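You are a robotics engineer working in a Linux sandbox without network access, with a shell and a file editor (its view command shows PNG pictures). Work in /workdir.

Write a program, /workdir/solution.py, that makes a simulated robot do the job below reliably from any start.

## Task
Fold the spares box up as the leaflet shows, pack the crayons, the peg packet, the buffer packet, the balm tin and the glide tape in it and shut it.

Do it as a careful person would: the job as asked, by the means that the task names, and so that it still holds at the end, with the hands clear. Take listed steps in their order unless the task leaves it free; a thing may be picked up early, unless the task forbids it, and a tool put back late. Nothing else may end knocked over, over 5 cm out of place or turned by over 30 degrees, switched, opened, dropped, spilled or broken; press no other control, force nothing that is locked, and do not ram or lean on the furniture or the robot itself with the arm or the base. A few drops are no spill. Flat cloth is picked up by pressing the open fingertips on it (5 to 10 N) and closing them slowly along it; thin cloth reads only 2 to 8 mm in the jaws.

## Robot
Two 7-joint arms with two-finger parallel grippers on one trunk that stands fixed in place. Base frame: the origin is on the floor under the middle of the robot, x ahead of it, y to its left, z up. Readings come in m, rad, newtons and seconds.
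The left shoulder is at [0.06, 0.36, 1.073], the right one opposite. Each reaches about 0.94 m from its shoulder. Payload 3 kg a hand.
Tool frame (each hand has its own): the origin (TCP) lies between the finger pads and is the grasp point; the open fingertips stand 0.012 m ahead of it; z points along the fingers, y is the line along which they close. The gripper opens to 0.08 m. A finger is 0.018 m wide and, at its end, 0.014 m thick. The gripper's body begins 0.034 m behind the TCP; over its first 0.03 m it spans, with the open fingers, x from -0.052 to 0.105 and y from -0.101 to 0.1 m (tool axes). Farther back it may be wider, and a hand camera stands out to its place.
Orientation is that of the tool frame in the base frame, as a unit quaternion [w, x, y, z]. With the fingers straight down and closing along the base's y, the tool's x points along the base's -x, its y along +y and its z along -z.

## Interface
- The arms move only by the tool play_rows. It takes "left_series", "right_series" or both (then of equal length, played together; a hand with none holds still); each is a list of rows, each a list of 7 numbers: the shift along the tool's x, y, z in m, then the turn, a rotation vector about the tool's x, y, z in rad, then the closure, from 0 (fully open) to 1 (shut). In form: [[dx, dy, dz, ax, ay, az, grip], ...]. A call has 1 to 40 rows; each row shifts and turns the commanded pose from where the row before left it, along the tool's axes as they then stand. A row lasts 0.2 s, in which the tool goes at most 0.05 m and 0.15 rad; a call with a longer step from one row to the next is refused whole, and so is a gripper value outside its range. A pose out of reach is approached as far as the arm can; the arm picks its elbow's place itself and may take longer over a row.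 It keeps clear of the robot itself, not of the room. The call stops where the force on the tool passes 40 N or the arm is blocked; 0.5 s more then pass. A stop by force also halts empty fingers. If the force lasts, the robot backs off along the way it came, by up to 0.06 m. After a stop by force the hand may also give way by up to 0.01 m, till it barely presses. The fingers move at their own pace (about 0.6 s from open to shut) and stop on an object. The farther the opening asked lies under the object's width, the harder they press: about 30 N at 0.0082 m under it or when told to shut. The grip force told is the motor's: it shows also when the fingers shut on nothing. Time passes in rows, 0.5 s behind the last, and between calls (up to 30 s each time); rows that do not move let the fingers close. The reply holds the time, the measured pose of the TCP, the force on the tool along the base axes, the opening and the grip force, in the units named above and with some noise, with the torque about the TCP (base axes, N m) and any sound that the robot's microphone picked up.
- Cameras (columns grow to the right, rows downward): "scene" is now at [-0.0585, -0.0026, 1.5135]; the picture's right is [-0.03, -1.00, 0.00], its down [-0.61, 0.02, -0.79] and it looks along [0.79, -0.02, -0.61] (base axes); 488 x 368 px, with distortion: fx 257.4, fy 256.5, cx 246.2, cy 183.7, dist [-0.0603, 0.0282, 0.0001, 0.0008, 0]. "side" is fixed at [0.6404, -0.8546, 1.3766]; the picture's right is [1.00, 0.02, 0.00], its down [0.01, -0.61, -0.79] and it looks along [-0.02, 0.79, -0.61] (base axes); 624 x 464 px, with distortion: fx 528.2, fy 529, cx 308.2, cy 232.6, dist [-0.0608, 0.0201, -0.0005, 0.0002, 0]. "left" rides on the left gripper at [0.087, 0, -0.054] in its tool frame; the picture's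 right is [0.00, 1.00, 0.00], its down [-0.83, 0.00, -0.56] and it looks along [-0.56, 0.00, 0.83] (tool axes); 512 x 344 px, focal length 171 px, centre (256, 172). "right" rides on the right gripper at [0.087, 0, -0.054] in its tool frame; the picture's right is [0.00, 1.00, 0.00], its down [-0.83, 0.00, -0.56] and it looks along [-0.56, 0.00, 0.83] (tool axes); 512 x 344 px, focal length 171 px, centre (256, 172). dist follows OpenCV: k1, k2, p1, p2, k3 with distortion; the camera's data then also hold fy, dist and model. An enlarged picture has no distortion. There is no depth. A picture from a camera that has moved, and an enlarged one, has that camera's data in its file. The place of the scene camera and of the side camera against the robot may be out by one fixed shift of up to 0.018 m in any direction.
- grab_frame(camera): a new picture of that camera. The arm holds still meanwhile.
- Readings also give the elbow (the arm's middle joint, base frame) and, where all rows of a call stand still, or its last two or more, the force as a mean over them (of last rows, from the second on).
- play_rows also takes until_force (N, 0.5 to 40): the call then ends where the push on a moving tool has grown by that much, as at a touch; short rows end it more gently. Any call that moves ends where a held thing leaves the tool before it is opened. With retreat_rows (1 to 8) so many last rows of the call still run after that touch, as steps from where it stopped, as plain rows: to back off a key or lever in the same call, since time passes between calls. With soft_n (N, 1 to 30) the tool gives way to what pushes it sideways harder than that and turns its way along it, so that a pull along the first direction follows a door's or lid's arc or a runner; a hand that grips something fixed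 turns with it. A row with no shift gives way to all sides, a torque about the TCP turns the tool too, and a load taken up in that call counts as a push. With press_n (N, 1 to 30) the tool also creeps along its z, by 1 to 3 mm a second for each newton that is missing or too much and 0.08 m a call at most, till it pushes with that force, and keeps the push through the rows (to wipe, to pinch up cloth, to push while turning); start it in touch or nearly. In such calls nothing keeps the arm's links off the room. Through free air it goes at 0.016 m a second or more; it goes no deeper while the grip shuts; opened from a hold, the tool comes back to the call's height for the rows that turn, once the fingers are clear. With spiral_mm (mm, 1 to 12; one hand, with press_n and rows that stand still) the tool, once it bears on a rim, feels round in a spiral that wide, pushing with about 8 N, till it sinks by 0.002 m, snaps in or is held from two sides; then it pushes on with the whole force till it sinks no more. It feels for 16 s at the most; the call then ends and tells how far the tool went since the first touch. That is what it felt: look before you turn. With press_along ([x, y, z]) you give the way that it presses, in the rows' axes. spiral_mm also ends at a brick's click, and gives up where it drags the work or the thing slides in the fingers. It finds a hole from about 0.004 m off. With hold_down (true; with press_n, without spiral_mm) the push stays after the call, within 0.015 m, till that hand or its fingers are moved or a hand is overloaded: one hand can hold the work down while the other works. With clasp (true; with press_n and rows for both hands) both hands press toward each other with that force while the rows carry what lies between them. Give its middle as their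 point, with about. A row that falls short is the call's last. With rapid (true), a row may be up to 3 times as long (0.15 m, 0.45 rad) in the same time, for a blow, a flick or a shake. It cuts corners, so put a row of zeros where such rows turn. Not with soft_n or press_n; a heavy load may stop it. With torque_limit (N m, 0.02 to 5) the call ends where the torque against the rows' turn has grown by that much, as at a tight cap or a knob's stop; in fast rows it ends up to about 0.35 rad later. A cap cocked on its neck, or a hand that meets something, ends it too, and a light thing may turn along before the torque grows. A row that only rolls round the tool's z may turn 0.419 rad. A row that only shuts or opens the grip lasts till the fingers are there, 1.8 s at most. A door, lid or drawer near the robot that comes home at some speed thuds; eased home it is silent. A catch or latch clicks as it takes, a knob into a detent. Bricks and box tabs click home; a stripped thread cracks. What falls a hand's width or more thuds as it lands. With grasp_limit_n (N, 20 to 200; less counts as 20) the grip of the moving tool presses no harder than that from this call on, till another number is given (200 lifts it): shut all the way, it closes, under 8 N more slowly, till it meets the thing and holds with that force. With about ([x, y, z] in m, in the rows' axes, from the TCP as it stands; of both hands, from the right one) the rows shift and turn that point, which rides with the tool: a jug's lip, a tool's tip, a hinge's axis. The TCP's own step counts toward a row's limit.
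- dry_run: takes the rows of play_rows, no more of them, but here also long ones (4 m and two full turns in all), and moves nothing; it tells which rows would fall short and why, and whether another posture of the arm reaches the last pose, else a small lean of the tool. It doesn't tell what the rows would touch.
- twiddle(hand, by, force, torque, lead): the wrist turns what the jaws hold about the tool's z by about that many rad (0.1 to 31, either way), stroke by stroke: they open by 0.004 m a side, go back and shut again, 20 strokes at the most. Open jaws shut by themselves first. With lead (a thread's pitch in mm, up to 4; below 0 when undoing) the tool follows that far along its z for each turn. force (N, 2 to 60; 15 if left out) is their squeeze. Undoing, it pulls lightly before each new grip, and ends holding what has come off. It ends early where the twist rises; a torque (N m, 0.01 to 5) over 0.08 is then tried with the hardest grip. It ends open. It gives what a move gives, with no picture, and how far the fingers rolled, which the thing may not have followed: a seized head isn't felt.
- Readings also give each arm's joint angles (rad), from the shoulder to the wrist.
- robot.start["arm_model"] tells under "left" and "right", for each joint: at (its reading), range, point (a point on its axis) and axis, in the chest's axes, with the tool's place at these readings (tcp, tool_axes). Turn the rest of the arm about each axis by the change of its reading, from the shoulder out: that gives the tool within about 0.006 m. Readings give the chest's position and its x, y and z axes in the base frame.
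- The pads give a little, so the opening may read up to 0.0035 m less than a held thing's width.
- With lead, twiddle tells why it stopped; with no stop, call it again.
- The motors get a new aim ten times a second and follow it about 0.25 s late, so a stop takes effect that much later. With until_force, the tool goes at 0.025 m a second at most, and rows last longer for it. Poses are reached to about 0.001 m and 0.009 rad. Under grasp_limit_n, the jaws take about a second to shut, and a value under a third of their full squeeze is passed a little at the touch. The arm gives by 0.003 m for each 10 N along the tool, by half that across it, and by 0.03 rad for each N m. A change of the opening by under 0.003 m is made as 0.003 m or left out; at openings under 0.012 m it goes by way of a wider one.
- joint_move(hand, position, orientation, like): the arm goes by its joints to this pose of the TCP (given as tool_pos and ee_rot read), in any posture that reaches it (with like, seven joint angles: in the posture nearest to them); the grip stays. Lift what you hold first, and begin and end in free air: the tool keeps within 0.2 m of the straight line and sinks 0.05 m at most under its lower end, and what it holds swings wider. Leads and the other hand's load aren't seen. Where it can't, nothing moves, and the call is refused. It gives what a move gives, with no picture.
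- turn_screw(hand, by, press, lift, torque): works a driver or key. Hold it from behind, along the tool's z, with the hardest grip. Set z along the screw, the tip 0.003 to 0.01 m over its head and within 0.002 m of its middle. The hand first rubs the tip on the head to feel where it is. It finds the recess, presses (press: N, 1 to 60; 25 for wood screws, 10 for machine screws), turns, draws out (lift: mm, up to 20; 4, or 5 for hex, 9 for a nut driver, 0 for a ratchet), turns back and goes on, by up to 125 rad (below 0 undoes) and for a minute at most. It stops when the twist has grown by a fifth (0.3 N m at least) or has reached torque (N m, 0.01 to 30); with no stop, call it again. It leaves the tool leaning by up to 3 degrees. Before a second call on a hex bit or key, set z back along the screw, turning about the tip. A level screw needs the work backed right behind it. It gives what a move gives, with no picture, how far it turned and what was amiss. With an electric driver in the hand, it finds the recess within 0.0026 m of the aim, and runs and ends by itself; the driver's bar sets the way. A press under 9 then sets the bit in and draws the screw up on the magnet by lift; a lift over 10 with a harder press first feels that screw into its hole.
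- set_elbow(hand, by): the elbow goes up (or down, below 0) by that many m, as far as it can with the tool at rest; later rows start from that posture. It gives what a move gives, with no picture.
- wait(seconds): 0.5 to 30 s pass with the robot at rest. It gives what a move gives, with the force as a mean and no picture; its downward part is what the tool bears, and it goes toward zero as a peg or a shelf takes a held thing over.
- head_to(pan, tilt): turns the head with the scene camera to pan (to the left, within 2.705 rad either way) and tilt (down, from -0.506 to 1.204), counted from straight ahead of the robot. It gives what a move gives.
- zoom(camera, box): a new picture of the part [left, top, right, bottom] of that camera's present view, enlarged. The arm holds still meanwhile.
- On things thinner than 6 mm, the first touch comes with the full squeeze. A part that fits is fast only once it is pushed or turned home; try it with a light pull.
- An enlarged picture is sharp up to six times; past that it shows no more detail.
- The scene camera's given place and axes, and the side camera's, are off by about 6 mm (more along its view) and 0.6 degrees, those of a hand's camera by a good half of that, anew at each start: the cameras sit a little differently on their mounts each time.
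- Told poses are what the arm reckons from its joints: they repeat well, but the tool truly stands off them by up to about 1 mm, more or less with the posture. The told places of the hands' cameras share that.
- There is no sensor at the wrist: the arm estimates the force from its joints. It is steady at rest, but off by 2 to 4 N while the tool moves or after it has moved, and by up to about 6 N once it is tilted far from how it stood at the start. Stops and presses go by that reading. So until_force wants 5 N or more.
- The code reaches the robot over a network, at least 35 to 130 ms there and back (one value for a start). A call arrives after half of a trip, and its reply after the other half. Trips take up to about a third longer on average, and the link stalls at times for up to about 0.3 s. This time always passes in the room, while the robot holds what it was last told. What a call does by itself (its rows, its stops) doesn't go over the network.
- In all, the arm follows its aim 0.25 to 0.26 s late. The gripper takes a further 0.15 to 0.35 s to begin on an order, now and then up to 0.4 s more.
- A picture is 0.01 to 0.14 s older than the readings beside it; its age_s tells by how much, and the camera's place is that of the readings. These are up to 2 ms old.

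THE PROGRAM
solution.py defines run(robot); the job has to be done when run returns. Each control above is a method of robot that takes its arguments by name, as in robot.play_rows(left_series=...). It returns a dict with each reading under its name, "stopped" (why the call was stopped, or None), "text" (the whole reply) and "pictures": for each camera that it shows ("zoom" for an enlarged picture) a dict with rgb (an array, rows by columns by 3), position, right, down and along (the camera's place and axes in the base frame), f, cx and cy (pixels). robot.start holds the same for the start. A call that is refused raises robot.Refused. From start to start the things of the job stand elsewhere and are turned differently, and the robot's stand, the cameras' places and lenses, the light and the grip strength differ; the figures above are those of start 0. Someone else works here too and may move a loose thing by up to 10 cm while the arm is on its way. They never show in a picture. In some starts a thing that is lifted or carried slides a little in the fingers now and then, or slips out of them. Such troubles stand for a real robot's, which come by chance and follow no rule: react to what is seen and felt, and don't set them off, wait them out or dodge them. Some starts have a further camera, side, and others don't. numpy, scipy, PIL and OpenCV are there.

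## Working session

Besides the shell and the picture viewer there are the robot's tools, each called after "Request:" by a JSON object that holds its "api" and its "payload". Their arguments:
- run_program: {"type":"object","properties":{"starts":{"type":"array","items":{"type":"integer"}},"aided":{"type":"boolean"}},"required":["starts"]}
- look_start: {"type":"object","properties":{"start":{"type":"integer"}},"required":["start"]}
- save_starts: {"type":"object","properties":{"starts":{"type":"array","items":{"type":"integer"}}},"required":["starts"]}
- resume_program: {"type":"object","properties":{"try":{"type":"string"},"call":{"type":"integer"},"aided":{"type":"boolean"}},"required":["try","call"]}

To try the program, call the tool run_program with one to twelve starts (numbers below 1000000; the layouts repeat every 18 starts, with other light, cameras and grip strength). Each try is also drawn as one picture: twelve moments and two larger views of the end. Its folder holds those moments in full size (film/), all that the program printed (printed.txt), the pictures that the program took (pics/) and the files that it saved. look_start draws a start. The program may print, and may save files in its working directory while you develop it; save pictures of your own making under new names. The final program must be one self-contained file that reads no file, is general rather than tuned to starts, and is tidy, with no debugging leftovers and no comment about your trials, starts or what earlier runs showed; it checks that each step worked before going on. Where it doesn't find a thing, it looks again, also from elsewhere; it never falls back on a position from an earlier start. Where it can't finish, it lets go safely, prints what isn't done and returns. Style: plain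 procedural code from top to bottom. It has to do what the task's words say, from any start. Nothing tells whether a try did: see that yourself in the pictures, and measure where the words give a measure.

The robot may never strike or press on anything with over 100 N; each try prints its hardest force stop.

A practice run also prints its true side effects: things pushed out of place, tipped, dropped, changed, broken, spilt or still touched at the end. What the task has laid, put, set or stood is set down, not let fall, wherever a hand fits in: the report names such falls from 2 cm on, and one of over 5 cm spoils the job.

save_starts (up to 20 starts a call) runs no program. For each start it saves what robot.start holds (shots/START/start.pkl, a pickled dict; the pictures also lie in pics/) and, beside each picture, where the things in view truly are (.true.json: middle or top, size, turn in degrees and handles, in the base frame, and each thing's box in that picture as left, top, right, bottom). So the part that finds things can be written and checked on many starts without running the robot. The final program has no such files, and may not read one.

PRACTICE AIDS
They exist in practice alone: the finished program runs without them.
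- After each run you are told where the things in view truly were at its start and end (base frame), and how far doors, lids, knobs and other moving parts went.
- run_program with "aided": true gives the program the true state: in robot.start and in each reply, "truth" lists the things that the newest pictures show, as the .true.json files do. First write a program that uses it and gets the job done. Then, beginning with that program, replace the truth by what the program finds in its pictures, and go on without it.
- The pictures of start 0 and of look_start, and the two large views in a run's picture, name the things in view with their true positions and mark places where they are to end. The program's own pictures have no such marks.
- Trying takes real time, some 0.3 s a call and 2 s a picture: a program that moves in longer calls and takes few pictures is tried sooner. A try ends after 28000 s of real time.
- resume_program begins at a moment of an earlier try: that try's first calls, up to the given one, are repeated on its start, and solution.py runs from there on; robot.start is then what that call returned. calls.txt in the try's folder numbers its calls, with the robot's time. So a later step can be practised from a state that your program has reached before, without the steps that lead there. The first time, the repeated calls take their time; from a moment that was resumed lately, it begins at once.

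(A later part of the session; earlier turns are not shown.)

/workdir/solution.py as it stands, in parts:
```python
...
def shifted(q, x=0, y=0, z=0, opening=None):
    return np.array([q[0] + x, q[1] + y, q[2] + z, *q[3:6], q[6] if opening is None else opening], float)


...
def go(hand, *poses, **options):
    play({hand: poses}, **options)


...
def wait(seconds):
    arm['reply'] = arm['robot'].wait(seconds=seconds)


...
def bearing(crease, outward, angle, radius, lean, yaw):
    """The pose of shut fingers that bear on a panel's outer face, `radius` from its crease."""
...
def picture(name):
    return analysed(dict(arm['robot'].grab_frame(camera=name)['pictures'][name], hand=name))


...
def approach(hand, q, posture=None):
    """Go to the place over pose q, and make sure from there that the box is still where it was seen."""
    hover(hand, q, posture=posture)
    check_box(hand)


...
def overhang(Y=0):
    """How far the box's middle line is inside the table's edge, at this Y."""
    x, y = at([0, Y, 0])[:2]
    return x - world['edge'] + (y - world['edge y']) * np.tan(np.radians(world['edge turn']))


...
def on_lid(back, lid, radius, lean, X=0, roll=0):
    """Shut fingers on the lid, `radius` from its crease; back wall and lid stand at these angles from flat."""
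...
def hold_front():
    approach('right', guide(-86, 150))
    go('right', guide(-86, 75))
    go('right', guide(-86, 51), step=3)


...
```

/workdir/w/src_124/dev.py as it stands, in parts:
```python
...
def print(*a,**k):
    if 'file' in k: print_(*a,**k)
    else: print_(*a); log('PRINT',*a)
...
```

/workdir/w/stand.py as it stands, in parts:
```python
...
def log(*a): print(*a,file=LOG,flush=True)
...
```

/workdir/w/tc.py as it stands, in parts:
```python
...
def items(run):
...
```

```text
truly, at the start (base frame, m): spares box middle [0.7, -0.055, 0.741], turned 5.0 degrees; crayons middle [0.645, 0.359, 0.749], turned -25.0 degrees; spares box inside top [0.7, -0.054, 0.743], turned 5.0 degrees; peg packet middle [0.885, 0.284, 0.75], turned -98.0 degrees; buffer packet middle [0.59, -0.348, 0.749], turned -82.0 degrees; balm tin middle [0.792, -0.304, 0.75], turned -82.0 degrees; glide tape middle [0.831, -0.41, 0.749], turned -64.0 degrees; spares box left front ear middle [0.588, -0.177, 0.741], turned to -0.0 degrees (shut 90.0, open 0.0); spares box inner wall middle [0.714, -0.224, 0.741], turned to -0.0 degrees (shut 90.0, open 0.0); spares box left lid wing middle [0.571, 0.158, 0.741], turned to 0.0 degrees (shut 90.0, open 0.0); spares box wall top middle [0.711, -0.196, 0.741], turned to -0.0 degrees (shut 90.0, open 0.0); spares box lid middle [0.683, 0.163, 0.741], turned to 0.0 degrees (shut 90.0, open 0.0); spares box front wall middle [0.709, -0.167, 0.741], turned to -0.0 degrees (shut 90.0, open 0.0); spares box lid flap middle [0.675, 0.265, 0.741], turned to 0.0 degrees (shut 90.0, open 0.0); spares box left back ear middle [0.57, 0.046, 0.741], turned to 0.0 degrees (shut 90.0, open 0.0); spares box back wall middle [0.691, 0.057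, 0.741], turned to -0.0 degrees (shut 90.0, open 0.0)
truly, at the end (base frame, m): spares box middle [0.648, -0.06, 0.741], turned 1.0 degrees; crayons middle [0.605, -0.004, 0.752], turned 1.0 degrees; spares box inside top [0.647, -0.058, 0.743], turned 1.0 degrees; peg packet middle [0.684, -0.004, 0.753], turned -179.0 degrees; buffer packet middle [0.647, -0.084, 0.752], turned -89.0 degrees; balm tin middle [0.591, -0.074, 0.753], turned -81.0 degrees; glide tape middle [0.702, -0.074, 0.752], turned -63.0 degrees; spares box wall top middle [0.65, -0.144, 0.793], turned to 79.8 degrees (shut 90.0, open 0.0); spares box lid flap middle [0.649, -0.135, 0.773], turned to 87.6 degrees (shut 90.0, open 0.0); spares box front wall middle [0.65, -0.147, 0.767], turned to 89.5 degrees (shut 90.0, open 0.0); spares box inner wall middle [0.649, -0.14, 0.769], turned to 99.3 degrees (shut 90.0, open 0.0); spares box right front ear middle [0.716, -0.142, 0.767], turned to 89.6 degrees (shut 90.0, open 0.0); spares box left front ear middle [0.582, -0.145, 0.767], turned to 89.6 degrees (shut 90.0, open 0.0); spares box lid middle [0.647, -0.053, 0.793], turned to 92.0 degrees (shut 90.0, open 0.0); spares box back wall middle [0.645, 0.028, 0.767], turned to 87.5 degrees (shut 90.0, open 0.0); spares box right lid wing middle [0.738, -0.054, 0.773], turned to 93.8 degrees (shut 90.0, open 0.0)
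truly, parts that move: spares box left front ear turns from 90 (shut) to 0 (open) degrees: -0 at the start, -28.5 to 145.8 on the way, 89.6 at the end; spares box inner wall turns from 90 (shut) to 0 (open) degrees: -0 at the start, -0 to 103.5 on the way, 99.3 at the end; spares box left lid wing turns from 90 (shut) to 0 (open) degrees: 0 at the start, 0 to 155.6 on the way, 92.8 at the end; spares box wall top turns from 90 (shut) to 0 (open) degrees: -0 at the start, -0.2 to 98.4 on the way, 79.8 at the end; spares box lid turns from 90 (shut) to 0 (open) degrees: 0 at the start, 0 to 92.3 on the way, 92 at the end; spares box front wall turns from 90 (shut) to 0 (open) degrees: -0 at the start, -0.2 to 90.5 on the way, 89.5 at the end; spares box lid flap turns from 90 (shut) to 0 (open) degrees: 0 at the start, 0 to 120.7 on the way, 87.6 at the end; spares box left back ear turns from 90 (shut) to 0 (open) degrees: 0 at the start, -28.5 to 145.6 on the way, 89.4 at the end
Broke off while packing the crayons: it is not in the jaws

start 133: the program ran to its end; ended at 1089 s after 596 calls; force stops 1, the hardest at 40 N; side effects: none; picture: runs/124_start133/film.png
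truly, at the start (base frame, m): spares box middle [0.701, -0.064, 0.741], turned -11.0 degrees; crayons middle [0.607, 0.269, 0.749], turned 17.0 degrees; spares box inside top [0.701, -0.062, 0.743], turned -11.0 degrees; peg packet middle [0.769, 0.369, 0.75], turned -107.0 degrees; buffer packet middle [0.581, -0.399, 0.749], turned -119.0 degrees; balm tin middle [0.734, -0.379, 0.75], turned -53.0 degrees; glide tape middle [0.845, -0.39, 0.749], turned -103.0 degrees; spares box left back ear middle [0.602, 0.069, 0.741], turned to 0.0 degrees (shut 90.0, open 0.0); spares box left lid wing middle [0.633, 0.176, 0.741], turned to 0.0 degrees (shut 90.0, open 0.0); spares box left side middle [0.581, -0.041, 0.741], turned to 0.0 degrees (shut 90.0, open 0.0); spares box back wall middle [0.722, 0.047, 0.741], turned to -0.0 degrees (shut 90.0, open 0.0); spares box lid middle [0.742, 0.152, 0.741], turned to 0.0 degrees (shut 90.0, open 0.0); spares box lid flap middle [0.761, 0.252, 0.741], turned to 0.0 degrees (shut 90.0, open 0.0); spares box left front ear middle [0.56, -0.151, 0.741], turned to -0.0 degrees (shut 90.0, open 0.0); spares box right lid wing middle [0.853, 0.134, 0.741], turned to 0.0 degrees (shut 90.0, open 0.0); spares box right back ear middle [0.842, 0.023, 0.741], turned to 0.0 degrees (shut 90.0, open 0.0)
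truly, at the end (base frame, m): spares box middle [0.648, -0.124, 0.741], turned 1.0 degrees; crayons middle [0.607, -0.068, 0.752], turned 0.0 degrees; spares box inside top [0.648, -0.122, 0.743], turned 1.0 degrees; peg packet middle [0.688, -0.068, 0.753], turned -179.0 degrees; buffer packet middle [0.648, -0.151, 0.752], turned -90.0 degrees; balm tin middle [0.59, -0.14, 0.753], turned -54.0 degrees; glide tape middle [0.703, -0.141, 0.752], turned -103.0 degrees; spares box wall top middle [0.649, -0.207, 0.793], turned to 81.6 degrees (shut 90.0, open 0.0); spares box front wall middle [0.649, -0.211, 0.767], turned to 89.5 degrees (shut 90.0, open 0.0); spares box inner wall middle [0.649, -0.204, 0.768], turned to 97.5 degrees (shut 90.0, open 0.0); spares box lid flap middle [0.649, -0.199, 0.767], turned to 85.8 degrees (shut 90.0, open 0.0); spares box right front ear middle [0.716, -0.207, 0.767], turned to 89.6 degrees (shut 90.0, open 0.0); spares box left front ear middle [0.581, -0.208, 0.767], turned to 89.6 degrees (shut 90.0, open 0.0); spares box lid middle [0.648, -0.117, 0.79], turned to 94.0 degrees (shut 90.0, open 0.0); spares box back wall middle [0.647, -0.036, 0.767], turned to 87.6 degrees (shut 90.0, open 0.0); spares box right back ear middle [0.714, -0.04, 0.767], turned to 89.5 degrees (shut 90.0, open 0.0)
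truly, parts that move: spares box left back ear turns from 90 (shut) to 0 (open) degrees: 0 at the start, -41.9 to 144 on the way, 89.5 at the end; spares box left lid wing turns from 90 (shut) to 0 (open) degrees: 0 at the start, 0 to 157.2 on the way, 93.2 at the end; spares box left side turns from 90 (shut) to 0 (open) degrees: 0 at the start, -1.4 to 150 on the way, 89.8 at the end; spares box back wall turns from 90 (shut) to 0 (open) degrees: -0 at the start, -2.5 to 90.5 on the way, 87.6 at the end; spares box lid turns from 90 (shut) to 0 (open) degrees: 0 at the start, 0 to 94.1 on the way, 94 at the end; spares box lid flap turns from 90 (shut) to 0 (open) degrees: 0 at the start, 0 to 123.6 on the way, 85.8 at the end; spares box left front ear turns from 90 (shut) to 0 (open) degrees: -0 at the start, -40.7 to 147.6 on the way, 89.6 at the end; spares box right lid wing turns from 90 (shut) to 0 (open) degrees: 0 at the start, 0 to 157.1 on the way, 93.4 at the end
Broke off while packing the crayons: stopped in row 3 (left hand): the held thing left the tool; the commanded pose is now the measured one

start 134: the program ran to its end; ended at 1072 s after 596 calls; force stops 0; side effects: none; picture: runs/124_start134/film.png
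truly, at the start (base frame, m): spares box middle [0.689, -0.125, 0.741], turned 0.0 degrees; crayons middle [0.798, 0.3, 0.749], turned 0.0 degrees; spares box inside top [0.689, -0.123, 0.743], turned 0.0 degrees; peg packet middle [0.828, 0.232, 0.75], turned -95.0 degrees; buffer packet middle [0.6, -0.415, 0.749], turned -76.0 degrees; balm tin middle [0.716, -0.412, 0.75], turned -80.0 degrees; glide tape middle [0.825, -0.359, 0.749], turned -87.0 degrees; spares box left lid wing middle [0.576, 0.098, 0.741], turned to 0.0 degrees (shut 90.0, open 0.0); spares box left front ear middle [0.567, -0.237, 0.741], turned to -0.0 degrees (shut 90.0, open 0.0); spares box lid flap middle [0.687, 0.197, 0.741], turned to 0.0 degrees (shut 90.0, open 0.0); spares box lid middle [0.688, 0.095, 0.741], turned to 0.0 degrees (shut 90.0, open 0.0); spares box left back ear middle [0.566, -0.013, 0.741], turned to 0.0 degrees (shut 90.0, open 0.0); spares box inner wall middle [0.689, -0.294, 0.741], turned to -0.0 degrees (shut 90.0, open 0.0); spares box wall top middle [0.689, -0.266, 0.741], turned to -0.0 degrees (shut 90.0, open 0.0); spares box front wall middle [0.689, -0.237, 0.741], turned to -0.0 degrees (shut 90.0, open 0.0); spares box back wall middle [0.688, -0.012, 0.741], turned to -0.0 degrees (shut 90.0, open 0.0)
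truly, at the end (base frame, m): spares box middle [0.646, -0.117, 0.741], turned 1.0 degrees; crayons middle [0.605, -0.062, 0.752], turned 1.0 degrees; spares box inside top [0.646, -0.115, 0.743], turned 1.0 degrees; peg packet middle [0.683, -0.062, 0.753], turned -180.0 degrees; buffer packet middle [0.645, -0.142, 0.752], turned -89.0 degrees; balm tin middle [0.59, -0.133, 0.753], turned -79.0 degrees; glide tape middle [0.701, -0.133, 0.752], turned -86.0 degrees; spares box wall top middle [0.648, -0.2, 0.793], turned to 79.4 degrees (shut 90.0, open 0.0); spares box front wall middle [0.648, -0.203, 0.767], turned to 89.6 degrees (shut 90.0, open 0.0); spares box inner wall middle [0.648, -0.196, 0.769], turned to 99.7 degrees (shut 90.0, open 0.0); spares box lid flap middle [0.648, -0.192, 0.768], turned to 86.2 degrees (shut 90.0, open 0.0); spares box right front ear middle [0.715, -0.198, 0.767], turned to 89.6 degrees (shut 90.0, open 0.0); spares box left front ear middle [0.581, -0.201, 0.767], turned to 89.6 degrees (shut 90.0, open 0.0); spares box lid middle [0.646, -0.109, 0.791], turned to 93.5 degrees (shut 90.0, open 0.0); spares box back wall middle [0.645, -0.029, 0.767], turned to 87.6 degrees (shut 90.0, open 0.0); spares box right lid wing middle [0.737, -0.11, 0.771], turned to 93.6 degrees (shut 90.0, open 0.0)
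truly, parts that move: spares box left lid wing turns from 90 (shut) to 0 (open) degrees: 0 at the start, 0 to 156.5 on the way, 93 at the end; spares box left front ear turns from 90 (shut) to 0 (open) degrees: -0 at the start, -42.6 to 147 on the way, 89.6 at the end; spares box lid flap turns from 90 (shut) to 0 (open) degrees: 0 at the start, 0 to 119.7 on the way, 86.2 at the end; spares box lid turns from 90 (shut) to 0 (open) degrees: 0 at the start, -0.1 to 93.6 on the way, 93.5 at the end; spares box left back ear turns from 90 (shut) to 0 (open) degrees: 0 at the start, -44.6 to 145.5 on the way, 89.5 at the end; spares box inner wall turns from 90 (shut) to 0 (open) degrees: -0 at the start, -0 to 109.6 on the way, 99.7 at the end; spares box wall top turns from 90 (shut) to 0 (open) degrees: -0 at the start, -0.1 to 98.3 on the way, 79.4 at the end; spares box front wall turns from 90 (shut) to 0 (open) degrees: -0 at the start, -0.2 to 90.5 on the way, 89.6 at the end

start 135: the program ran to its end; ended at 1118 s after 582 calls; force stops 0; side effects: none; picture: runs/124_start135/film.png
truly, at the start (base frame, m): spares box middle [0.683, -0.064, 0.741], turned 4.0 degrees; crayons middle [0.683, 0.358, 0.749], turned 14.0 degrees; spares box inside top [0.683, -0.062, 0.743], turned 4.0 degrees; peg packet middle [0.802, 0.342, 0.75], turned -105.0 degrees; buffer packet middle [0.617, -0.389, 0.749], turned -123.0 degrees; balm tin middle [0.727, -0.374, 0.75], turned -72.0 degrees; glide tape middle [0.89, -0.404, 0.749], turned -72.0 degrees; spares box left lid wing middle [0.555, 0.15, 0.741], turned to 0.0 degrees (shut 90.0, open 0.0); spares box lid middle [0.667, 0.155, 0.741], turned to 0.0 degrees (shut 90.0, open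 0.0); spares box lid flap middle [0.659, 0.257, 0.741], turned to 0.0 degrees (shut 90.0, open 0.0); spares box back wall middle [0.675, 0.048, 0.741], turned to -0.0 degrees (shut 90.0, open 0.0); spares box left back ear middle [0.553, 0.039, 0.741], turned to 0.0 degrees (shut 90.0, open 0.0); spares box right lid wing middle [0.778, 0.166, 0.741], turned to 0.0 degrees (shut 90.0, open 0.0); spares box right back ear middle [0.796, 0.056, 0.741], turned to 0.0 degrees (shut 90.0, open 0.0); spares box left side middle [0.561, -0.073, 0.741], turned to 0.0 degrees (shut 90.0, open 0.0)
truly, at the end (base frame, m): spares box middle [0.646, -0.112, 0.741], turned 2.0 degrees; crayons middle [0.605, -0.059, 0.752], turned 2.0 degrees; spares box inside top [0.646, -0.111, 0.743], turned 2.0 degrees; peg packet middle [0.683, -0.057, 0.753], turned -178.0 degrees; buffer packet middle [0.644, -0.135, 0.752], turned -89.0 degrees; balm tin middle [0.589, -0.13, 0.753], turned -71.0 degrees; glide tape middle [0.701, -0.13, 0.752], turned -71.0 degrees; spares box wall top middle [0.649, -0.196, 0.793], turned to 79.7 degrees (shut 90.0, open 0.0); spares box front wall middle [0.649, -0.199, 0.767], turned to 89.5 degrees (shut 90.0, open 0.0); spares box inner wall middle [0.649, -0.192, 0.769], turned to 99.4 degrees (shut 90.0, open 0.0); spares box lid flap middle [0.649, -0.188, 0.768], turned to 86.4 degrees (shut 90.0, open 0.0); spares box right front ear middle [0.716, -0.194, 0.767], turned to 89.6 degrees (shut 90.0, open 0.0); spares box left front ear middle [0.582, -0.198, 0.767], turned to 89.6 degrees (shut 90.0, open 0.0); spares box lid middle [0.646, -0.105, 0.791], turned to 93.4 degrees (shut 90.0, open 0.0); spares box back wall middle [0.644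, -0.025, 0.767], turned to 87.6 degrees (shut 90.0, open 0.0); spares box right back ear middle [0.712, -0.027, 0.767], turned to 89.5 degrees (shut 90.0, open 0.0)
truly, parts that move: spares box left lid wing turns from 90 (shut) to 0 (open) degrees: 0 at the start, 0 to 158.4 on the way, 93.9 at the end; spares box lid turns from 90 (shut) to 0 (open) degrees: 0 at the start, 0 to 93.6 on the way, 93.4 at the end; spares box lid flap turns from 90 (shut) to 0 (open) degrees: 0 at the start, 0 to 121.2 on the way, 86.4 at the end; spares box back wall turns from 90 (shut) to 0 (open) degrees: -0 at the start, -0.2 to 90.5 on the way, 87.6 at the end; spares box left back ear turns from 90 (shut) to 0 (open) degrees: 0 at the start, -30.7 to 145.6 on the way, 89.5 at the end; spares box right lid wing turns from 90 (shut) to 0 (open) degrees: 0 at the start, 0 to 158.1 on the way, 94 at the end; spares box right back ear turns from 90 (shut) to 0 (open) degrees: 0 at the start, -36 to 145.7 on the way, 89.5 at the end; spares box left side turns from 90 (shut) to 0 (open) degrees: 0 at the start, 0 to 147.5 on the way, 90 at the end

start 136: the program ran to its end; ended at 1156 s after 607 calls; force stops 0; side effects: none; picture: runs/124_start136/film.png
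truly, at the start (base frame, m): spares box middle [0.7, -0.141, 0.741], turned 13.0 degrees; crayons middle [0.633, 0.312, 0.749], turned -14.0 degrees; spares box inside top [0.7, -0.139, 0.743], turned 13.0 degrees; peg packet middle [0.859, 0.352, 0.75], turned -85.0 degrees; buffer packet middle [0.643, -0.421, 0.749], turned -119.0 degrees; balm tin middle [0.728, -0.404, 0.75], turned -76.0 degrees; glide tape middle [0.911, -0.278, 0.749], turned -112.0 degrees; spares box left front ear middle [0.606, -0.278, 0.741], turned to -0.0 degrees (shut 90.0, open 0.0); spares box lid flap middle [0.628, 0.173, 0.741], turned to 0.0 degrees (shut 90.0, open 0.0); spares box lid middle [0.651, 0.073, 0.741], turned to 0.0 degrees (shut 90.0, open 0.0); spares box right lid wing middle [0.759, 0.101, 0.741], turned to 0.0 degrees (shut 90.0, open 0.0); spares box left side middle [0.581, -0.168, 0.741], turned to 0.0 degrees (shut 90.0, open 0.0); spares box left lid wing middle [0.541, 0.051, 0.741], turned to 0.0 degrees (shut 90.0, open 0.0); spares box wall top middle [0.732, -0.278, 0.741], turned to -0.0 degrees (shut 90.0, open 0.0); spares box front wall middle [0.725, -0.25, 0.741], turned to -0.0 degrees (shut 90.0, open 0.0); spares box inner wall middle [0.738, -0.306, 0.741], turned to -0.0 degrees (shut 90.0, open 0.0)
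truly, at the end (base frame, m): spares box middle [0.645, -0.12, 0.741], turned 3.0 degrees; crayons middle [0.608, -0.066, 0.752], turned 4.0 degrees; spares box inside top [0.645, -0.118, 0.743], turned 3.0 degrees; peg packet middle [0.686, -0.062, 0.753], turned 3.0 degrees; buffer packet middle [0.651, -0.144, 0.752], turned -87.0 degrees; balm tin middle [0.602, -0.136, 0.753], turned -75.0 degrees; glide tape middle [0.707, -0.131, 0.752], turned -109.0 degrees; spares box wall top middle [0.65, -0.203, 0.793], turned to 79.4 degrees (shut 90.0, open 0.0); spares box front wall middle [0.65, -0.207, 0.767], turned to 89.6 degrees (shut 90.0, open 0.0); spares box lid flap middle [0.65, -0.195, 0.771], turned to 87.1 degrees (shut 90.0, open 0.0); spares box inner wall middle [0.65, -0.2, 0.769], turned to 99.7 degrees (shut 90.0, open 0.0); spares box right front ear middle [0.717, -0.2, 0.766], turned to 89.6 degrees (shut 90.0, open 0.0); spares box left front ear middle [0.584, -0.207, 0.766], turned to 89.6 degrees (shut 90.0, open 0.0); spares box lid middle [0.645, -0.113, 0.792], turned to 92.6 degrees (shut 90.0, open 0.0); spares box back wall middle [0.641, -0.032, 0.767], turned to 87.5 degrees (shut 90.0, open 0.0); spares box right back ear middle [0.708, -0.033, 0.766], turned to 89.5 degrees (shut 90.0, open 0.0)
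truly, parts that move: spares box left front ear turns from 90 (shut) to 0 (open) degrees: -0 at the start, -36.3 to 146.1 on the way, 89.6 at the end; spares box lid flap turns from 90 (shut) to 0 (open) degrees: 0 at the start, 0 to 123.3 on the way, 87.1 at the end; spares box lid turns from 90 (shut) to 0 (open) degrees: 0 at the start, -0.1 to 92.7 on the way, 92.6 at the end; spares box right lid wing turns from 90 (shut) to 0 (open) degrees: 0 at the start, 0 to 157 on the way, 93.6 at the end; spares box left side turns from 90 (shut) to 0 (open) degrees: 0 at the start, 0 to 148.8 on the way, 91.5 at the end; spares box left lid wing turns from 90 (shut) to 0 (open) degrees: 0 at the start, 0 to 157.4 on the way, 93.8 at the end; spares box wall top turns from 90 (shut) to 0 (open) degrees: -0 at the start, -0.1 to 98.2 on the way, 79.4 at the end; spares box front wall turns from 90 (shut) to 0 (open) degrees: -0 at the start, -0.2 to 90.5 on the way, 89.6 at the end
Broke off while packing the buffer packet: it is not in the jaws

start 137: the program ran to its end; ended at 1078 s after 560 calls; force stops 0; side effects: none; picture: runs/124_start137/film.png
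truly, at the start (base frame, m): spares box middle [0.668, -0.16, 0.741], turned -16.0 degrees; crayons middle [0.639, 0.289, 0.749], turned -32.0 degrees; spares box inside top [0.668, -0.158, 0.743], turned -16.0 degrees; peg packet middle [0.804, 0.228, 0.75], turned -54.0 degrees; buffer packet middle [0.622, -0.429, 0.749], turned -99.0 degrees; balm tin middle [0.744, -0.441, 0.75], turned -74.0 degrees; glide tape middle [0.84, -0.312, 0.749], turned -58.0 degrees; spares box left front ear middle [0.519, -0.233, 0.741], turned to -0.0 degrees (shut 90.0, open 0.0); spares box left back ear middle [0.582, -0.018, 0.741], turned to 0.0 degrees (shut 90.0, open 0.0); spares box inner wall middle [0.62, -0.323, 0.741], turned to -0.0 degrees (shut 90.0, open 0.0); spares box left lid wing middle [0.623, 0.085, 0.741], turned to 0.0 degrees (shut 90.0, open 0.0); spares box wall top middle [0.628, -0.295, 0.741], turned to -0.0 degrees (shut 90.0, open 0.0); spares box front wall middle [0.636, -0.268, 0.741], turned to -0.0 degrees (shut 90.0, open 0.0); spares box left side middle [0.55, -0.126, 0.741], turned to 0.0 degrees (shut 90.0, open 0.0); spares box back wall middle [0.699, -0.052, 0.741], turned to -0.0 degrees (shut 90.0, open 0.0); spares box lid middle [0.729, 0.05, 0.741], turned to 0.0 degrees (shut 90.0, open 0.0)
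truly, at the end (base frame, m): spares box middle [0.648, -0.12, 0.741], turned 3.0 degrees; crayons middle [0.604, -0.068, 0.752], turned 2.0 degrees; spares box inside top [0.647, -0.118, 0.743], turned 3.0 degrees; peg packet middle [0.682, -0.066, 0.753], turned 3.0 degrees; buffer packet middle [0.648, -0.144, 0.752], turned -87.0 degrees; balm tin middle [0.591, -0.142, 0.753], turned -70.0 degrees; glide tape middle [0.704, -0.138, 0.752], turned -56.0 degrees; spares box wall top middle [0.651, -0.203, 0.793], turned to 79.7 degrees (shut 90.0, open 0.0); spares box front wall middle [0.652, -0.206, 0.767], turned to 89.5 degrees (shut 90.0, open 0.0); spares box inner wall middle [0.651, -0.199, 0.769], turned to 99.4 degrees (shut 90.0, open 0.0); spares box lid flap middle [0.651, -0.195, 0.768], turned to 86.4 degrees (shut 90.0, open 0.0); spares box right front ear middle [0.718, -0.2, 0.767], turned to 89.6 degrees (shut 90.0, open 0.0); spares box left front ear middle [0.584, -0.206, 0.767], turned to 89.6 degrees (shut 90.0, open 0.0); spares box lid middle [0.647, -0.113, 0.791], turned to 93.4 degrees (shut 90.0, open 0.0); spares box back wall middle [0.644, -0.032, 0.767], turned to 87.6 degrees (shut 90.0, open 0.0); spares box right back ear middle [0.712, -0.033, 0.767], turned to 89.5 degrees (shut 90.0, open 0.0)
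truly, parts that move: spares box left front ear turns from 90 (shut) to 0 (open) degrees: -0 at the start, -30.1 to 146.5 on the way, 89.6 at the end; spares box left back ear turns from 90 (shut) to 0 (open) degrees: 0 at the start, -30.1 to 144.5 on the way, 89.5 at the end; spares box inner wall turns from 90 (shut) to 0 (open) degrees: -0 at the start, -0 to 105.8 on the way, 99.4 at the end; spares box left lid wing turns from 90 (shut) to 0 (open) degrees: 0 at the start, 0 to 153.9 on the way, 91.4 at the end; spares box wall top turns from 90 (shut) to 0 (open) degrees: -0 at the start, -0.1 to 98.4 on the way, 79.7 at the end; spares box front wall turns from 90 (shut) to 0 (open) degrees: -0 at the start, -0.1 to 90.5 on the way, 89.5 at the end; spares box left side turns from 90 (shut) to 0 (open) degrees: 0 at the start, 0 to 147.3 on the way, 89.8 at the end; spares box back wall turns from 90 (shut) to 0 (open) degrees: -0 at the start, -0.2 to 90.5 on the way, 87.6 at the end
```

View /workdir/runs/124_start133/film.png

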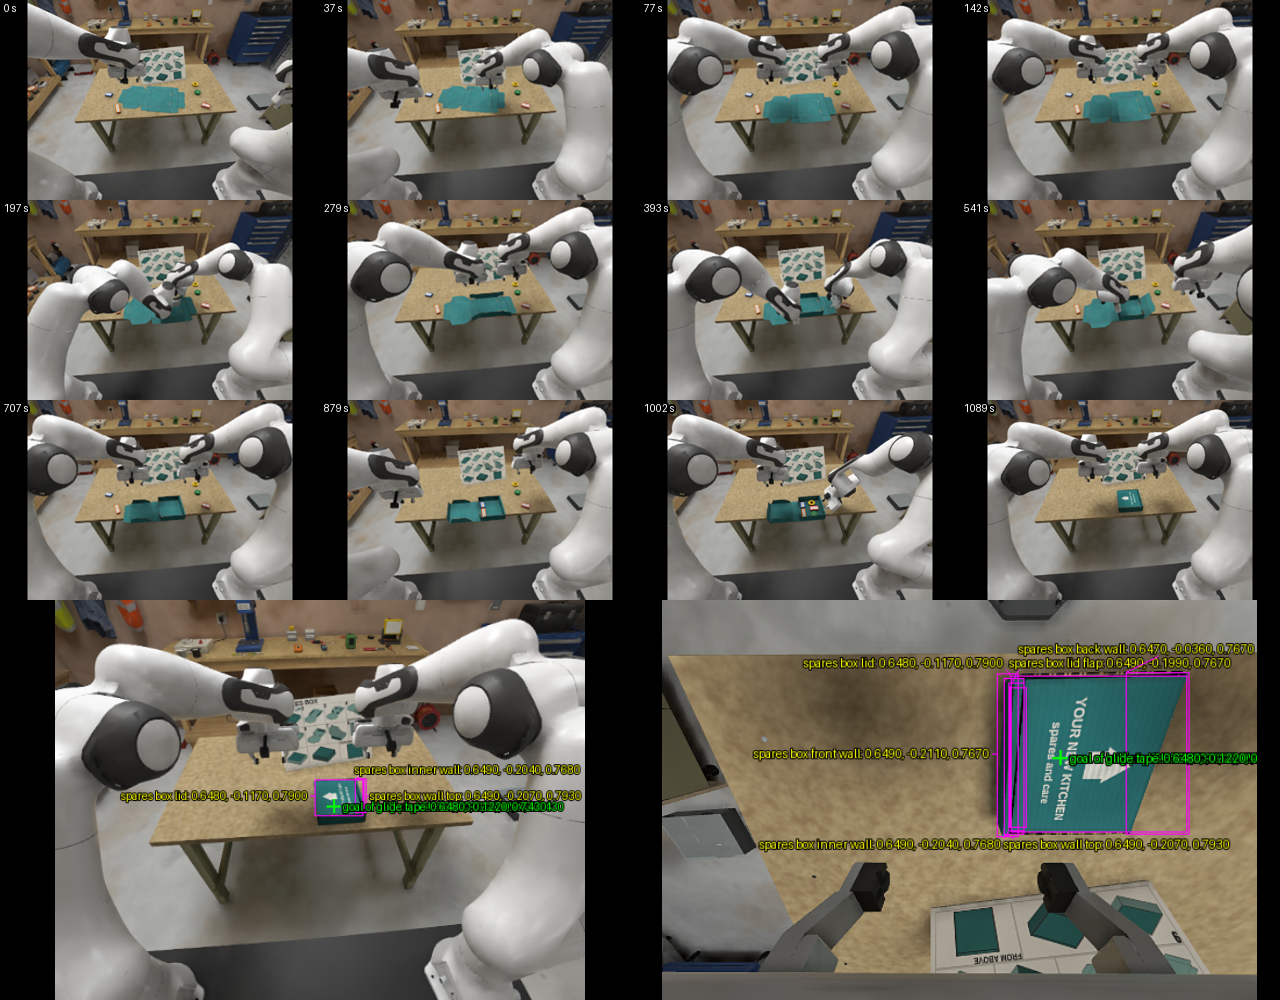

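```bash
cd /workdir; cmp solution.py runs/124_start137/solution.py && echo same; ls runs/124_start133/film; grep -rl -i zoom runs/*/calls.txt | head; ls runs/001*/pics | head -30; ls w | head -80
```

```text
same
00_0s.png
01_37s.png
02_77s.png
03_142s.png
04_197s.png
05_279s.png
06_393s.png
07_541s.png
08_707s.png
09_879s.png
10_1002s.png
11_1089s.png
runs/002_start2/calls.txt
runs/003_start2/calls.txt
runs/004_start2/calls.txt
runs/005_start2/calls.txt
runs/006_start2/calls.txt
runs/007_start2/calls.txt
runs/008_start2/calls.txt
runs/010_start2/calls.txt
runs/012_start2/calls.txt
runs/013_start2/calls.txt
R.pkl
a.png
all_scene.png
b.png
cal.py
cal2.py
corr.py
dbg.py
dist.py
drop.py
ed.py
f.png
glitch.py
loop.py
m.png
map.py
o.png
o.py
o00.png
o03.png
o06.png
o1.txt
o10.png
o13.png
o17.png
o2.txt
ortho.npy
pack.py
post.py
post2.py
post3.py
post4.py
post5.py
roll_lib.py
seat0.py
seat1.py
sh.py
src_070
src_090
src_092
src_097
src_100
src_109
src_113
src_124
stand.py
sweep.py
t.py
tc.py
tc2.py
tf.py
th.py
tl.py
ts.py
tt.py
tv.pyls: cannot access 'runs/001*/pics': No such file or directory
```

```bash
cd /workdir && ls -la runs/002_start2/pics runs/001* pics | head -50; grep zoom runs/002_start2/calls.txt | cut -c1-200
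```

```text
pics:
total 8
drwxr-xr-x 2 agent agent 4096 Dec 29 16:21 .
drwxr-xr-x 8 agent agent 4096 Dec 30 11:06 ..

runs/002_start2/pics:
total 2824
drwxr-xr-x 2 agent agent   4096 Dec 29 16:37 .
drwxr-xr-x 4 agent agent   4096 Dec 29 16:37 ..
-rw-r--r-- 1 agent agent    196 Jan  1  1970 000_left.json
-rw-r--r-- 1 agent agent 243591 Jan  1  1970 000_left.png
-rw-r--r-- 1 agent agent    196 Jan  1  1970 000_right.json
-rw-r--r-- 1 agent agent 245920 Jan  1  1970 000_right.png
-rw-r--r-- 1 agent agent    279 Jan  1  1970 000_scene.json
-rw-r--r-- 1 agent agent 223938 Jan  1  1970 000_scene.png
-rw-r--r-- 1 agent agent    276 Jan  1  1970 000_side.json
-rw-r--r-- 1 agent agent 422926 Jan  1  1970 000_side.png
-rw-r--r-- 1 agent agent    202 Jan  1  1970 001_zoom.json
-rw-r--r-- 1 agent agent 227703 Jan  1  1970 001_zoom.png
-rw-r--r-- 1 agent agent    202 Jan  1  1970 002_zoom.json
-rw-r--r-- 1 agent agent 211034 Jan  1  1970 002_zoom.png
-rw-r--r-- 1 agent agent    201 Jan  1  1970 003_zoom.json
-rw-r--r-- 1 agent agent 203708 Jan  1  1970 003_zoom.png
-rw-r--r-- 1 agent agent    202 Jan  1  1970 004_zoom.json
-rw-r--r-- 1 agent agent 209269 Jan  1  1970 004_zoom.png
-rw-r--r-- 1 agent agent    201 Jan  1  1970 005_zoom.json
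-rw-r--r-- 1 agent agent 202976 Jan  1  1970 005_zoom.png
-rw-r--r-- 1 agent agent    201 Jan  1  1970 006_zoom.json
-rw-r--r-- 1 agent agent 209229 Jan  1  1970 006_zoom.png
-rw-r--r-- 1 agent agent    198 Jan  1  1970 007_zoom.json
-rw-r--r-- 1 agent agent 412423 Jan  1  1970 007_zoom.png
1 0.1 s zoom
2 0.2 s zoom
3 0.3 s zoom
4 0.5 s zoom
5 0.6 s zoom
6 0.7 s zoom
7 0.9 s zoomls: cannot access 'runs/001*': No such file or directory
```

```bash
cd /workdir && python3 -c "
from PIL import Image
ims=[Image.open(f'runs/002_start2/pics/00{k}_zoom.png').convert('RGB') for k in range(1,7)]
w,h=ims[0].size
m=Image.new('RGB',(3*w,2*h))
for i,im in enumerate(ims): m.paste(im.resize((w,h)),(i%3*w,i//3*h))
m.save('w/leaflet.png'); print(m.size)"
```

```text
(1464, 744)
```

View /workdir/w/leaflet.png

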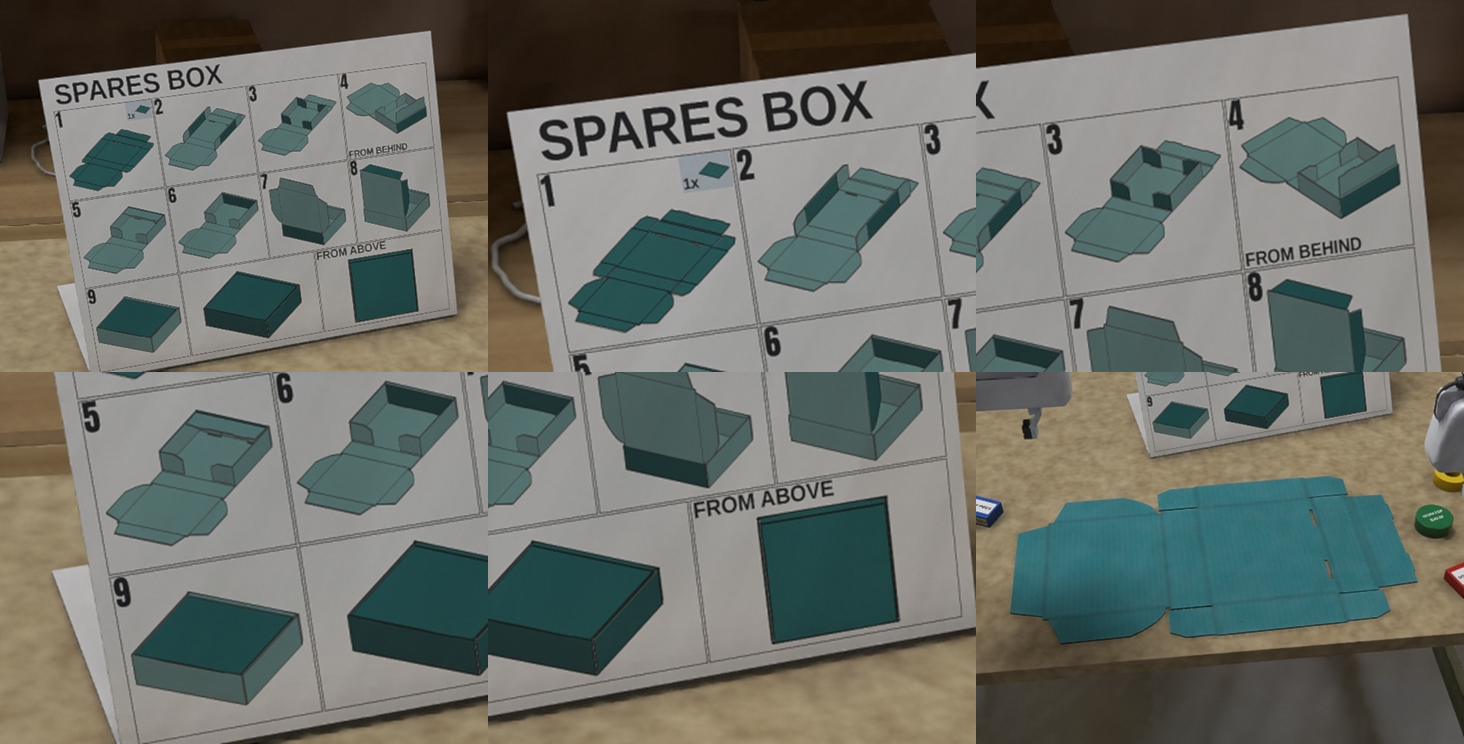

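```bash
cd /workdir && cp solution.py w/final_124.py && grep -h STEP runs/113_start117/log.txt | sed 's/ STATE.*//' && ./R 113_start117 'folding the far wing' vis <<'E'
def state(tag):
    picture('scene'); picture('left')
    log('STATE', tag, D['n'], *[f"{k[11:]}={v[1]['now']:.1f}({D['n']-v[0]})" for k, v in D['T'].items() if k[11:] in ('back wall', 'lid', 'lid flap', 'left lid wing', 'right lid wing')], D['T']['spares box'][1]['centre'])
def lifting(angle, radius):
    return bearing(np.array([-overhang(335) - 21, 86.5, 1.5]), (0, 1), angle, radius, (16, -40), -90)
hold_front()
outside = shifted(lifting(0, 246), y=30, z=-10)
approach('left', outside)
go('left', shifted(outside, z=50), outside, step=30)
go('left', shifted(lifting(0, 246), z=-10), step=6)
for a, r in ((0, 246), (10, 242), (20, 235), (30, 225), (40, 205), (50, 180), (60, 150)):
    go('left', lifting(a, r), step=10)
    if a in (20, 40, 60): state(a)
for pose in [(70, 72, 70, -50, -25), (80, 82, 50, -50), (90, 92, 35, -50)]:
    go('left', on_lid(*pose), step=8); state(pose)
wait(2)
go('left', on_lid(70, 72, 50, -50), on_lid(45, 47, 100, -50), on_lid(30, 30, 190, -50), step=10)
state('released')
wait(10); state('later')
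E
```

```text
STEP starting the far creases #28
STEP folding the far side #73
STEP folding the near side #122
STEP folding the front ears #149
STEP folding the back ears #187
STEP lifting the front wall #225
STEP rolling the front wall in #266
STEP folding the back ears #303
STEP folding the far wing #303
STEP folding the near wing #332
STEP folding the flap #361
STEP pack crayons #390
STEP pack peg packet #417
STEP pack buffer packet #438
STEP pack balm tin #459
STEP pack glide tape #480
STEP bringing the box back into its lane #521
STEP shutting the lid #521
STEP pushing the box back #554
113_start117 303
```

Request:
{"api": "resume_program", "payload": {"try": "113_start117", "call": 303, "aided": true}}

```text
start 117: the program ran to its end; ended at 671 s after 39 calls; force stops 0; side effects: none; picture: runs/125_start117/film.png
truly, at the start (base frame, m): spares box middle [0.683, -0.064, 0.741], turned 4.0 degrees; crayons middle [0.683, 0.358, 0.749], turned 14.0 degrees; spares box inside top [0.683, -0.062, 0.743], turned 4.0 degrees; peg packet middle [0.802, 0.342, 0.75], turned -105.0 degrees; buffer packet middle [0.617, -0.389, 0.749], turned -123.0 degrees; balm tin middle [0.727, -0.374, 0.75], turned -72.0 degrees; glide tape middle [0.89, -0.404, 0.749], turned -72.0 degrees; spares box lid middle [0.667, 0.155, 0.741], turned to 0.0 degrees (shut 90.0, open 0.0); spares box lid flap middle [0.659, 0.257, 0.741], turned to 0.0 degrees (shut 90.0, open 0.0); spares box left lid wing middle [0.555, 0.15, 0.741], turned to 0.0 degrees (shut 90.0, open 0.0); spares box back wall middle [0.675, 0.048, 0.741], turned to -0.0 degrees (shut 90.0, open 0.0); spares box right lid wing middle [0.778, 0.166, 0.741], turned to 0.0 degrees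 (shut 90.0, open 0.0); spares box left back ear middle [0.553, 0.039, 0.741], turned to 0.0 degrees (shut 90.0, open 0.0); spares box left front ear middle [0.569, -0.185, 0.741], turned to -0.0 degrees (shut 90.0, open 0.0); spares box right back ear middle [0.796, 0.056, 0.741], turned to 0.0 degrees (shut 90.0, open 0.0); spares box inner wall middle [0.695, -0.233, 0.741], turned to -0.0 degrees (shut 90.0, open 0.0)
truly, at the end (base frame, m): spares box middle [0.651, -0.113, 0.741], turned 3.0 degrees; crayons middle [0.683, 0.358, 0.749], turned 14.0 degrees; spares box inside top [0.651, -0.111, 0.743], turned 3.0 degrees; peg packet middle [0.802, 0.342, 0.75], turned -105.0 degrees; buffer packet middle [0.617, -0.389, 0.749], turned -123.0 degrees; balm tin middle [0.727, -0.374, 0.75], turned -72.0 degrees; glide tape middle [0.89, -0.404, 0.749], turned -72.0 degrees; spares box left front ear middle [0.588, -0.201, 0.768], turned to 89.6 degrees (shut 90.0, open 0.0); spares box wall top middle [0.656, -0.197, 0.793], turned to 80.4 degrees (shut 90.0, open 0.0); spares box front wall middle [0.656, -0.2, 0.767], turned to 89.5 degrees (shut 90.0, open 0.0); spares box inner wall middle [0.656, -0.193, 0.769], turned to 98.6 degrees (shut 90.0, open 0.0); spares box lid flap middle [0.636, 0.127, 0.891], turned to -40.5 degrees (shut 90.0, open 0.0); spares box left side middle [0.554, -0.119, 0.767], turned to 88.7 degrees (shut 90.0, open 0.0); spares box left lid wing middle [0.528, 0.061, 0.818], turned to 0.1 degrees (shut 90.0, open 0.0); spares box right front ear middle [0.723, -0.192, 0.767], turned to 89.6 degrees (shut 90.0, open 0.0); spares box lid middle [0.64, 0.066, 0.815], turned to 55.8 degrees (shut 90.0, open 0.0)
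truly, parts that move: spares box lid turns from 90 (shut) to 0 (open) degrees: 0 at the start, 0 to 112.6 on the way, 55.8 at the end; spares box lid flap turns from 90 (shut) to 0 (open) degrees: 0 at the start, -72.7 to 2.8 on the way, -40.5 at the end; spares box left lid wing turns from 90 (shut) to 0 (open) degrees: 0 at the start, 0 to 0.1 on the way, 0.1 at the end; spares box back wall turns from 90 (shut) to 0 (open) degrees: -0 at the start, -0.6 to 1 on the way, -0.1 at the end; spares box right lid wing turns from 90 (shut) to 0 (open) degrees: 0 at the start, 0 to 47.3 on the way, 21.6 at the end; spares box left back ear turns from 90 (shut) to 0 (open) degrees: 0 at the start, -30.3 to 144.8 on the way, 85.5 at the end; spares box left front ear turns from 90 (shut) to 0 (open) degrees: -0 at the start, -30.4 to 146.7 on the way, 89.6 at the end; spares box right back ear turns from 90 (shut) to 0 (open) degrees: 0 at the start, -34.8 to 146.1 on the way, 86.5 at the end
```

```bash
cd /workdir && n=$(ls runs | sort | tail -1); cat runs/$n/log.txt | sed -e 's/  */ /g' | cut -c1-170 | head -60
```

```text
.#304 hover>grip R z208.3 w61.6 q[ 9 18 1 109 2 65 9] F [-3. 1. -0.] [0. 2. 0.] h280 eFf90 h190 h399 eNf90 sF90 sN89 eFb86
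.#305 hover>by_joints R z148.3 w61.6 q[ -26 18 33 129 47 44 -124] F [-1. 0. -0.] [-1. -2. -2.] eNb86
CHECK right hold_front 324 324 [0.2 4. 0.1]
.#307 hold_front R z66.8 w61.6 q[ -24 30 32 128 47 35 -130] F [-2. 0. 1.] [ 1. -1. 1.] 
.#308 hold_front R z42.8 w61.6 q[ -24 34 31 127 47 32 -132] F [-2. 2. -1.] [-1. 0. 2.] 
.#309 hover>grip L z247.8 w0.0 q[-32 -26 34 152 18 51 -12] F [-2. 2. -0.] [-1. 0. 2.] 
.#310 hover>by_joints L z148.3 w0.0 q[ 14 -1 -5 153 87 35 -157] F [ 3. 0. -1.] [-1. -0. 1.] 
CHECK left dev_run 351 353 [0. 2.1 0.3]
.#312 L z-22.6 w0.0 q[ 18 31 -10 140 112 43 -186] F [ 2. 1. -1.] [-1. 0. 1.] 
.#313 L z-21.9 w0.0 q[ 20 31 -8 140 116 41 -186] F [ 2. 2. -2.] [-1. -1. 1.] 
.#314 L z-13.3 w0.0 q[ 21 29 -8 141 115 41 -185] F [-0. 3. -4.] [-1. -1. 1.] h53
.#315 L z29.9 w0.0 q[ 21 21 -8 144 111 38 -179] F [ 3. 4. -0.] [-1. -2. 1.] h58
.#316 L z67.9 w0.0 q[ 23 15 -7 145 108 34 -173] F [ 2. 2. -4.] [-1. -2. 1.] fl2 h511
STATE 20 318 lid flap=2.3(0) left lid wing=0.1(0) lid=10.6(0) [0.584, -0.114, 0.746]
.#319 L z101.2 w0.0 q[ 25 10 -5 146 106 31 -166] F [-1. 0. -2.] [-1. -2. 1.] h515
.#320 L z121.5 w0.0 q[ 28 9 -2 144 106 28 -161] F [2. 2. 2.] [-1. -3. 1.] h536
STATE 40 322 lid flap=2.8(0) left lid wing=0.1(0) lid=36.1(0) [0.587, -0.117, 0.742]
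.#323 L z132.7 w0.0 q[ 30 10 0 140 107 24 -158] F [ 1. 6. 12.] [-1. -3. 1.] fl-9 h563
.#324 L z120.2 w0.0 q[ 33 15 2 135 111 21 -158] F [-0. 1. 1.] [-2. -3. 1.] h569 fl-26
STATE 60 326 lid flap=-26.3(0) left lid wing=0.1(0) lid=68.9(0) [0.592, -0.118, 0.745]
.#327 L z112.9 w0.0 q[ 27 23 1 125 89 41 -136] F [0. 2. 1.] [-3. -4. 0.] h592 fl-73
STATE (70, 72, 70, -50, -25) 329 lid flap=-72.6(0) left lid wing=0.1(0) lid=92.1(0) [0.637, -0.121, 0.754]
.#330 L z97.9 w0.0 q[ 28 29 1 118 89 40 -135] F [ 2. 0. -1.] [-2. -2. -0.] h5100 fl-46
STATE (80, 82, 50, -50) 332 lid flap=-45.9(0) left lid wing=0.1(0) lid=100.2(0) [0.65, -0.114, 0.741]
.#333 L z84.7 w0.0 q[ 28 32 3 115 90 39 -135] F [ 2. 3. -0.] [-2. -2. 0.] h5113
STATE (90, 92, 35, -50) 335 lid flap=-45.8(0) left lid wing=0.1(0) lid=112.5(0) [0.65, -0.114, 0.741]
.#336 wait F [ 0. 2. -1.] [-2. -2. 0.] 
.#337 L z111.9 w0.0 q[ 16 20 -9 131 77 54 -142] F [ 2. -1. -2.] [-2. -1. 0.] fl-40 h556
STATE released 339 lid flap=-40.5(0) left lid wing=0.1(0) lid=55.8(0) [0.651, -0.113, 0.741]
.#340 wait F [ 2. -0. -2.] [-2. -1. 0.] 
STATE later 342 lid flap=-40.5(0) left lid wing=0.1(0) lid=55.8(0) [0.651, -0.113, 0.741]
```

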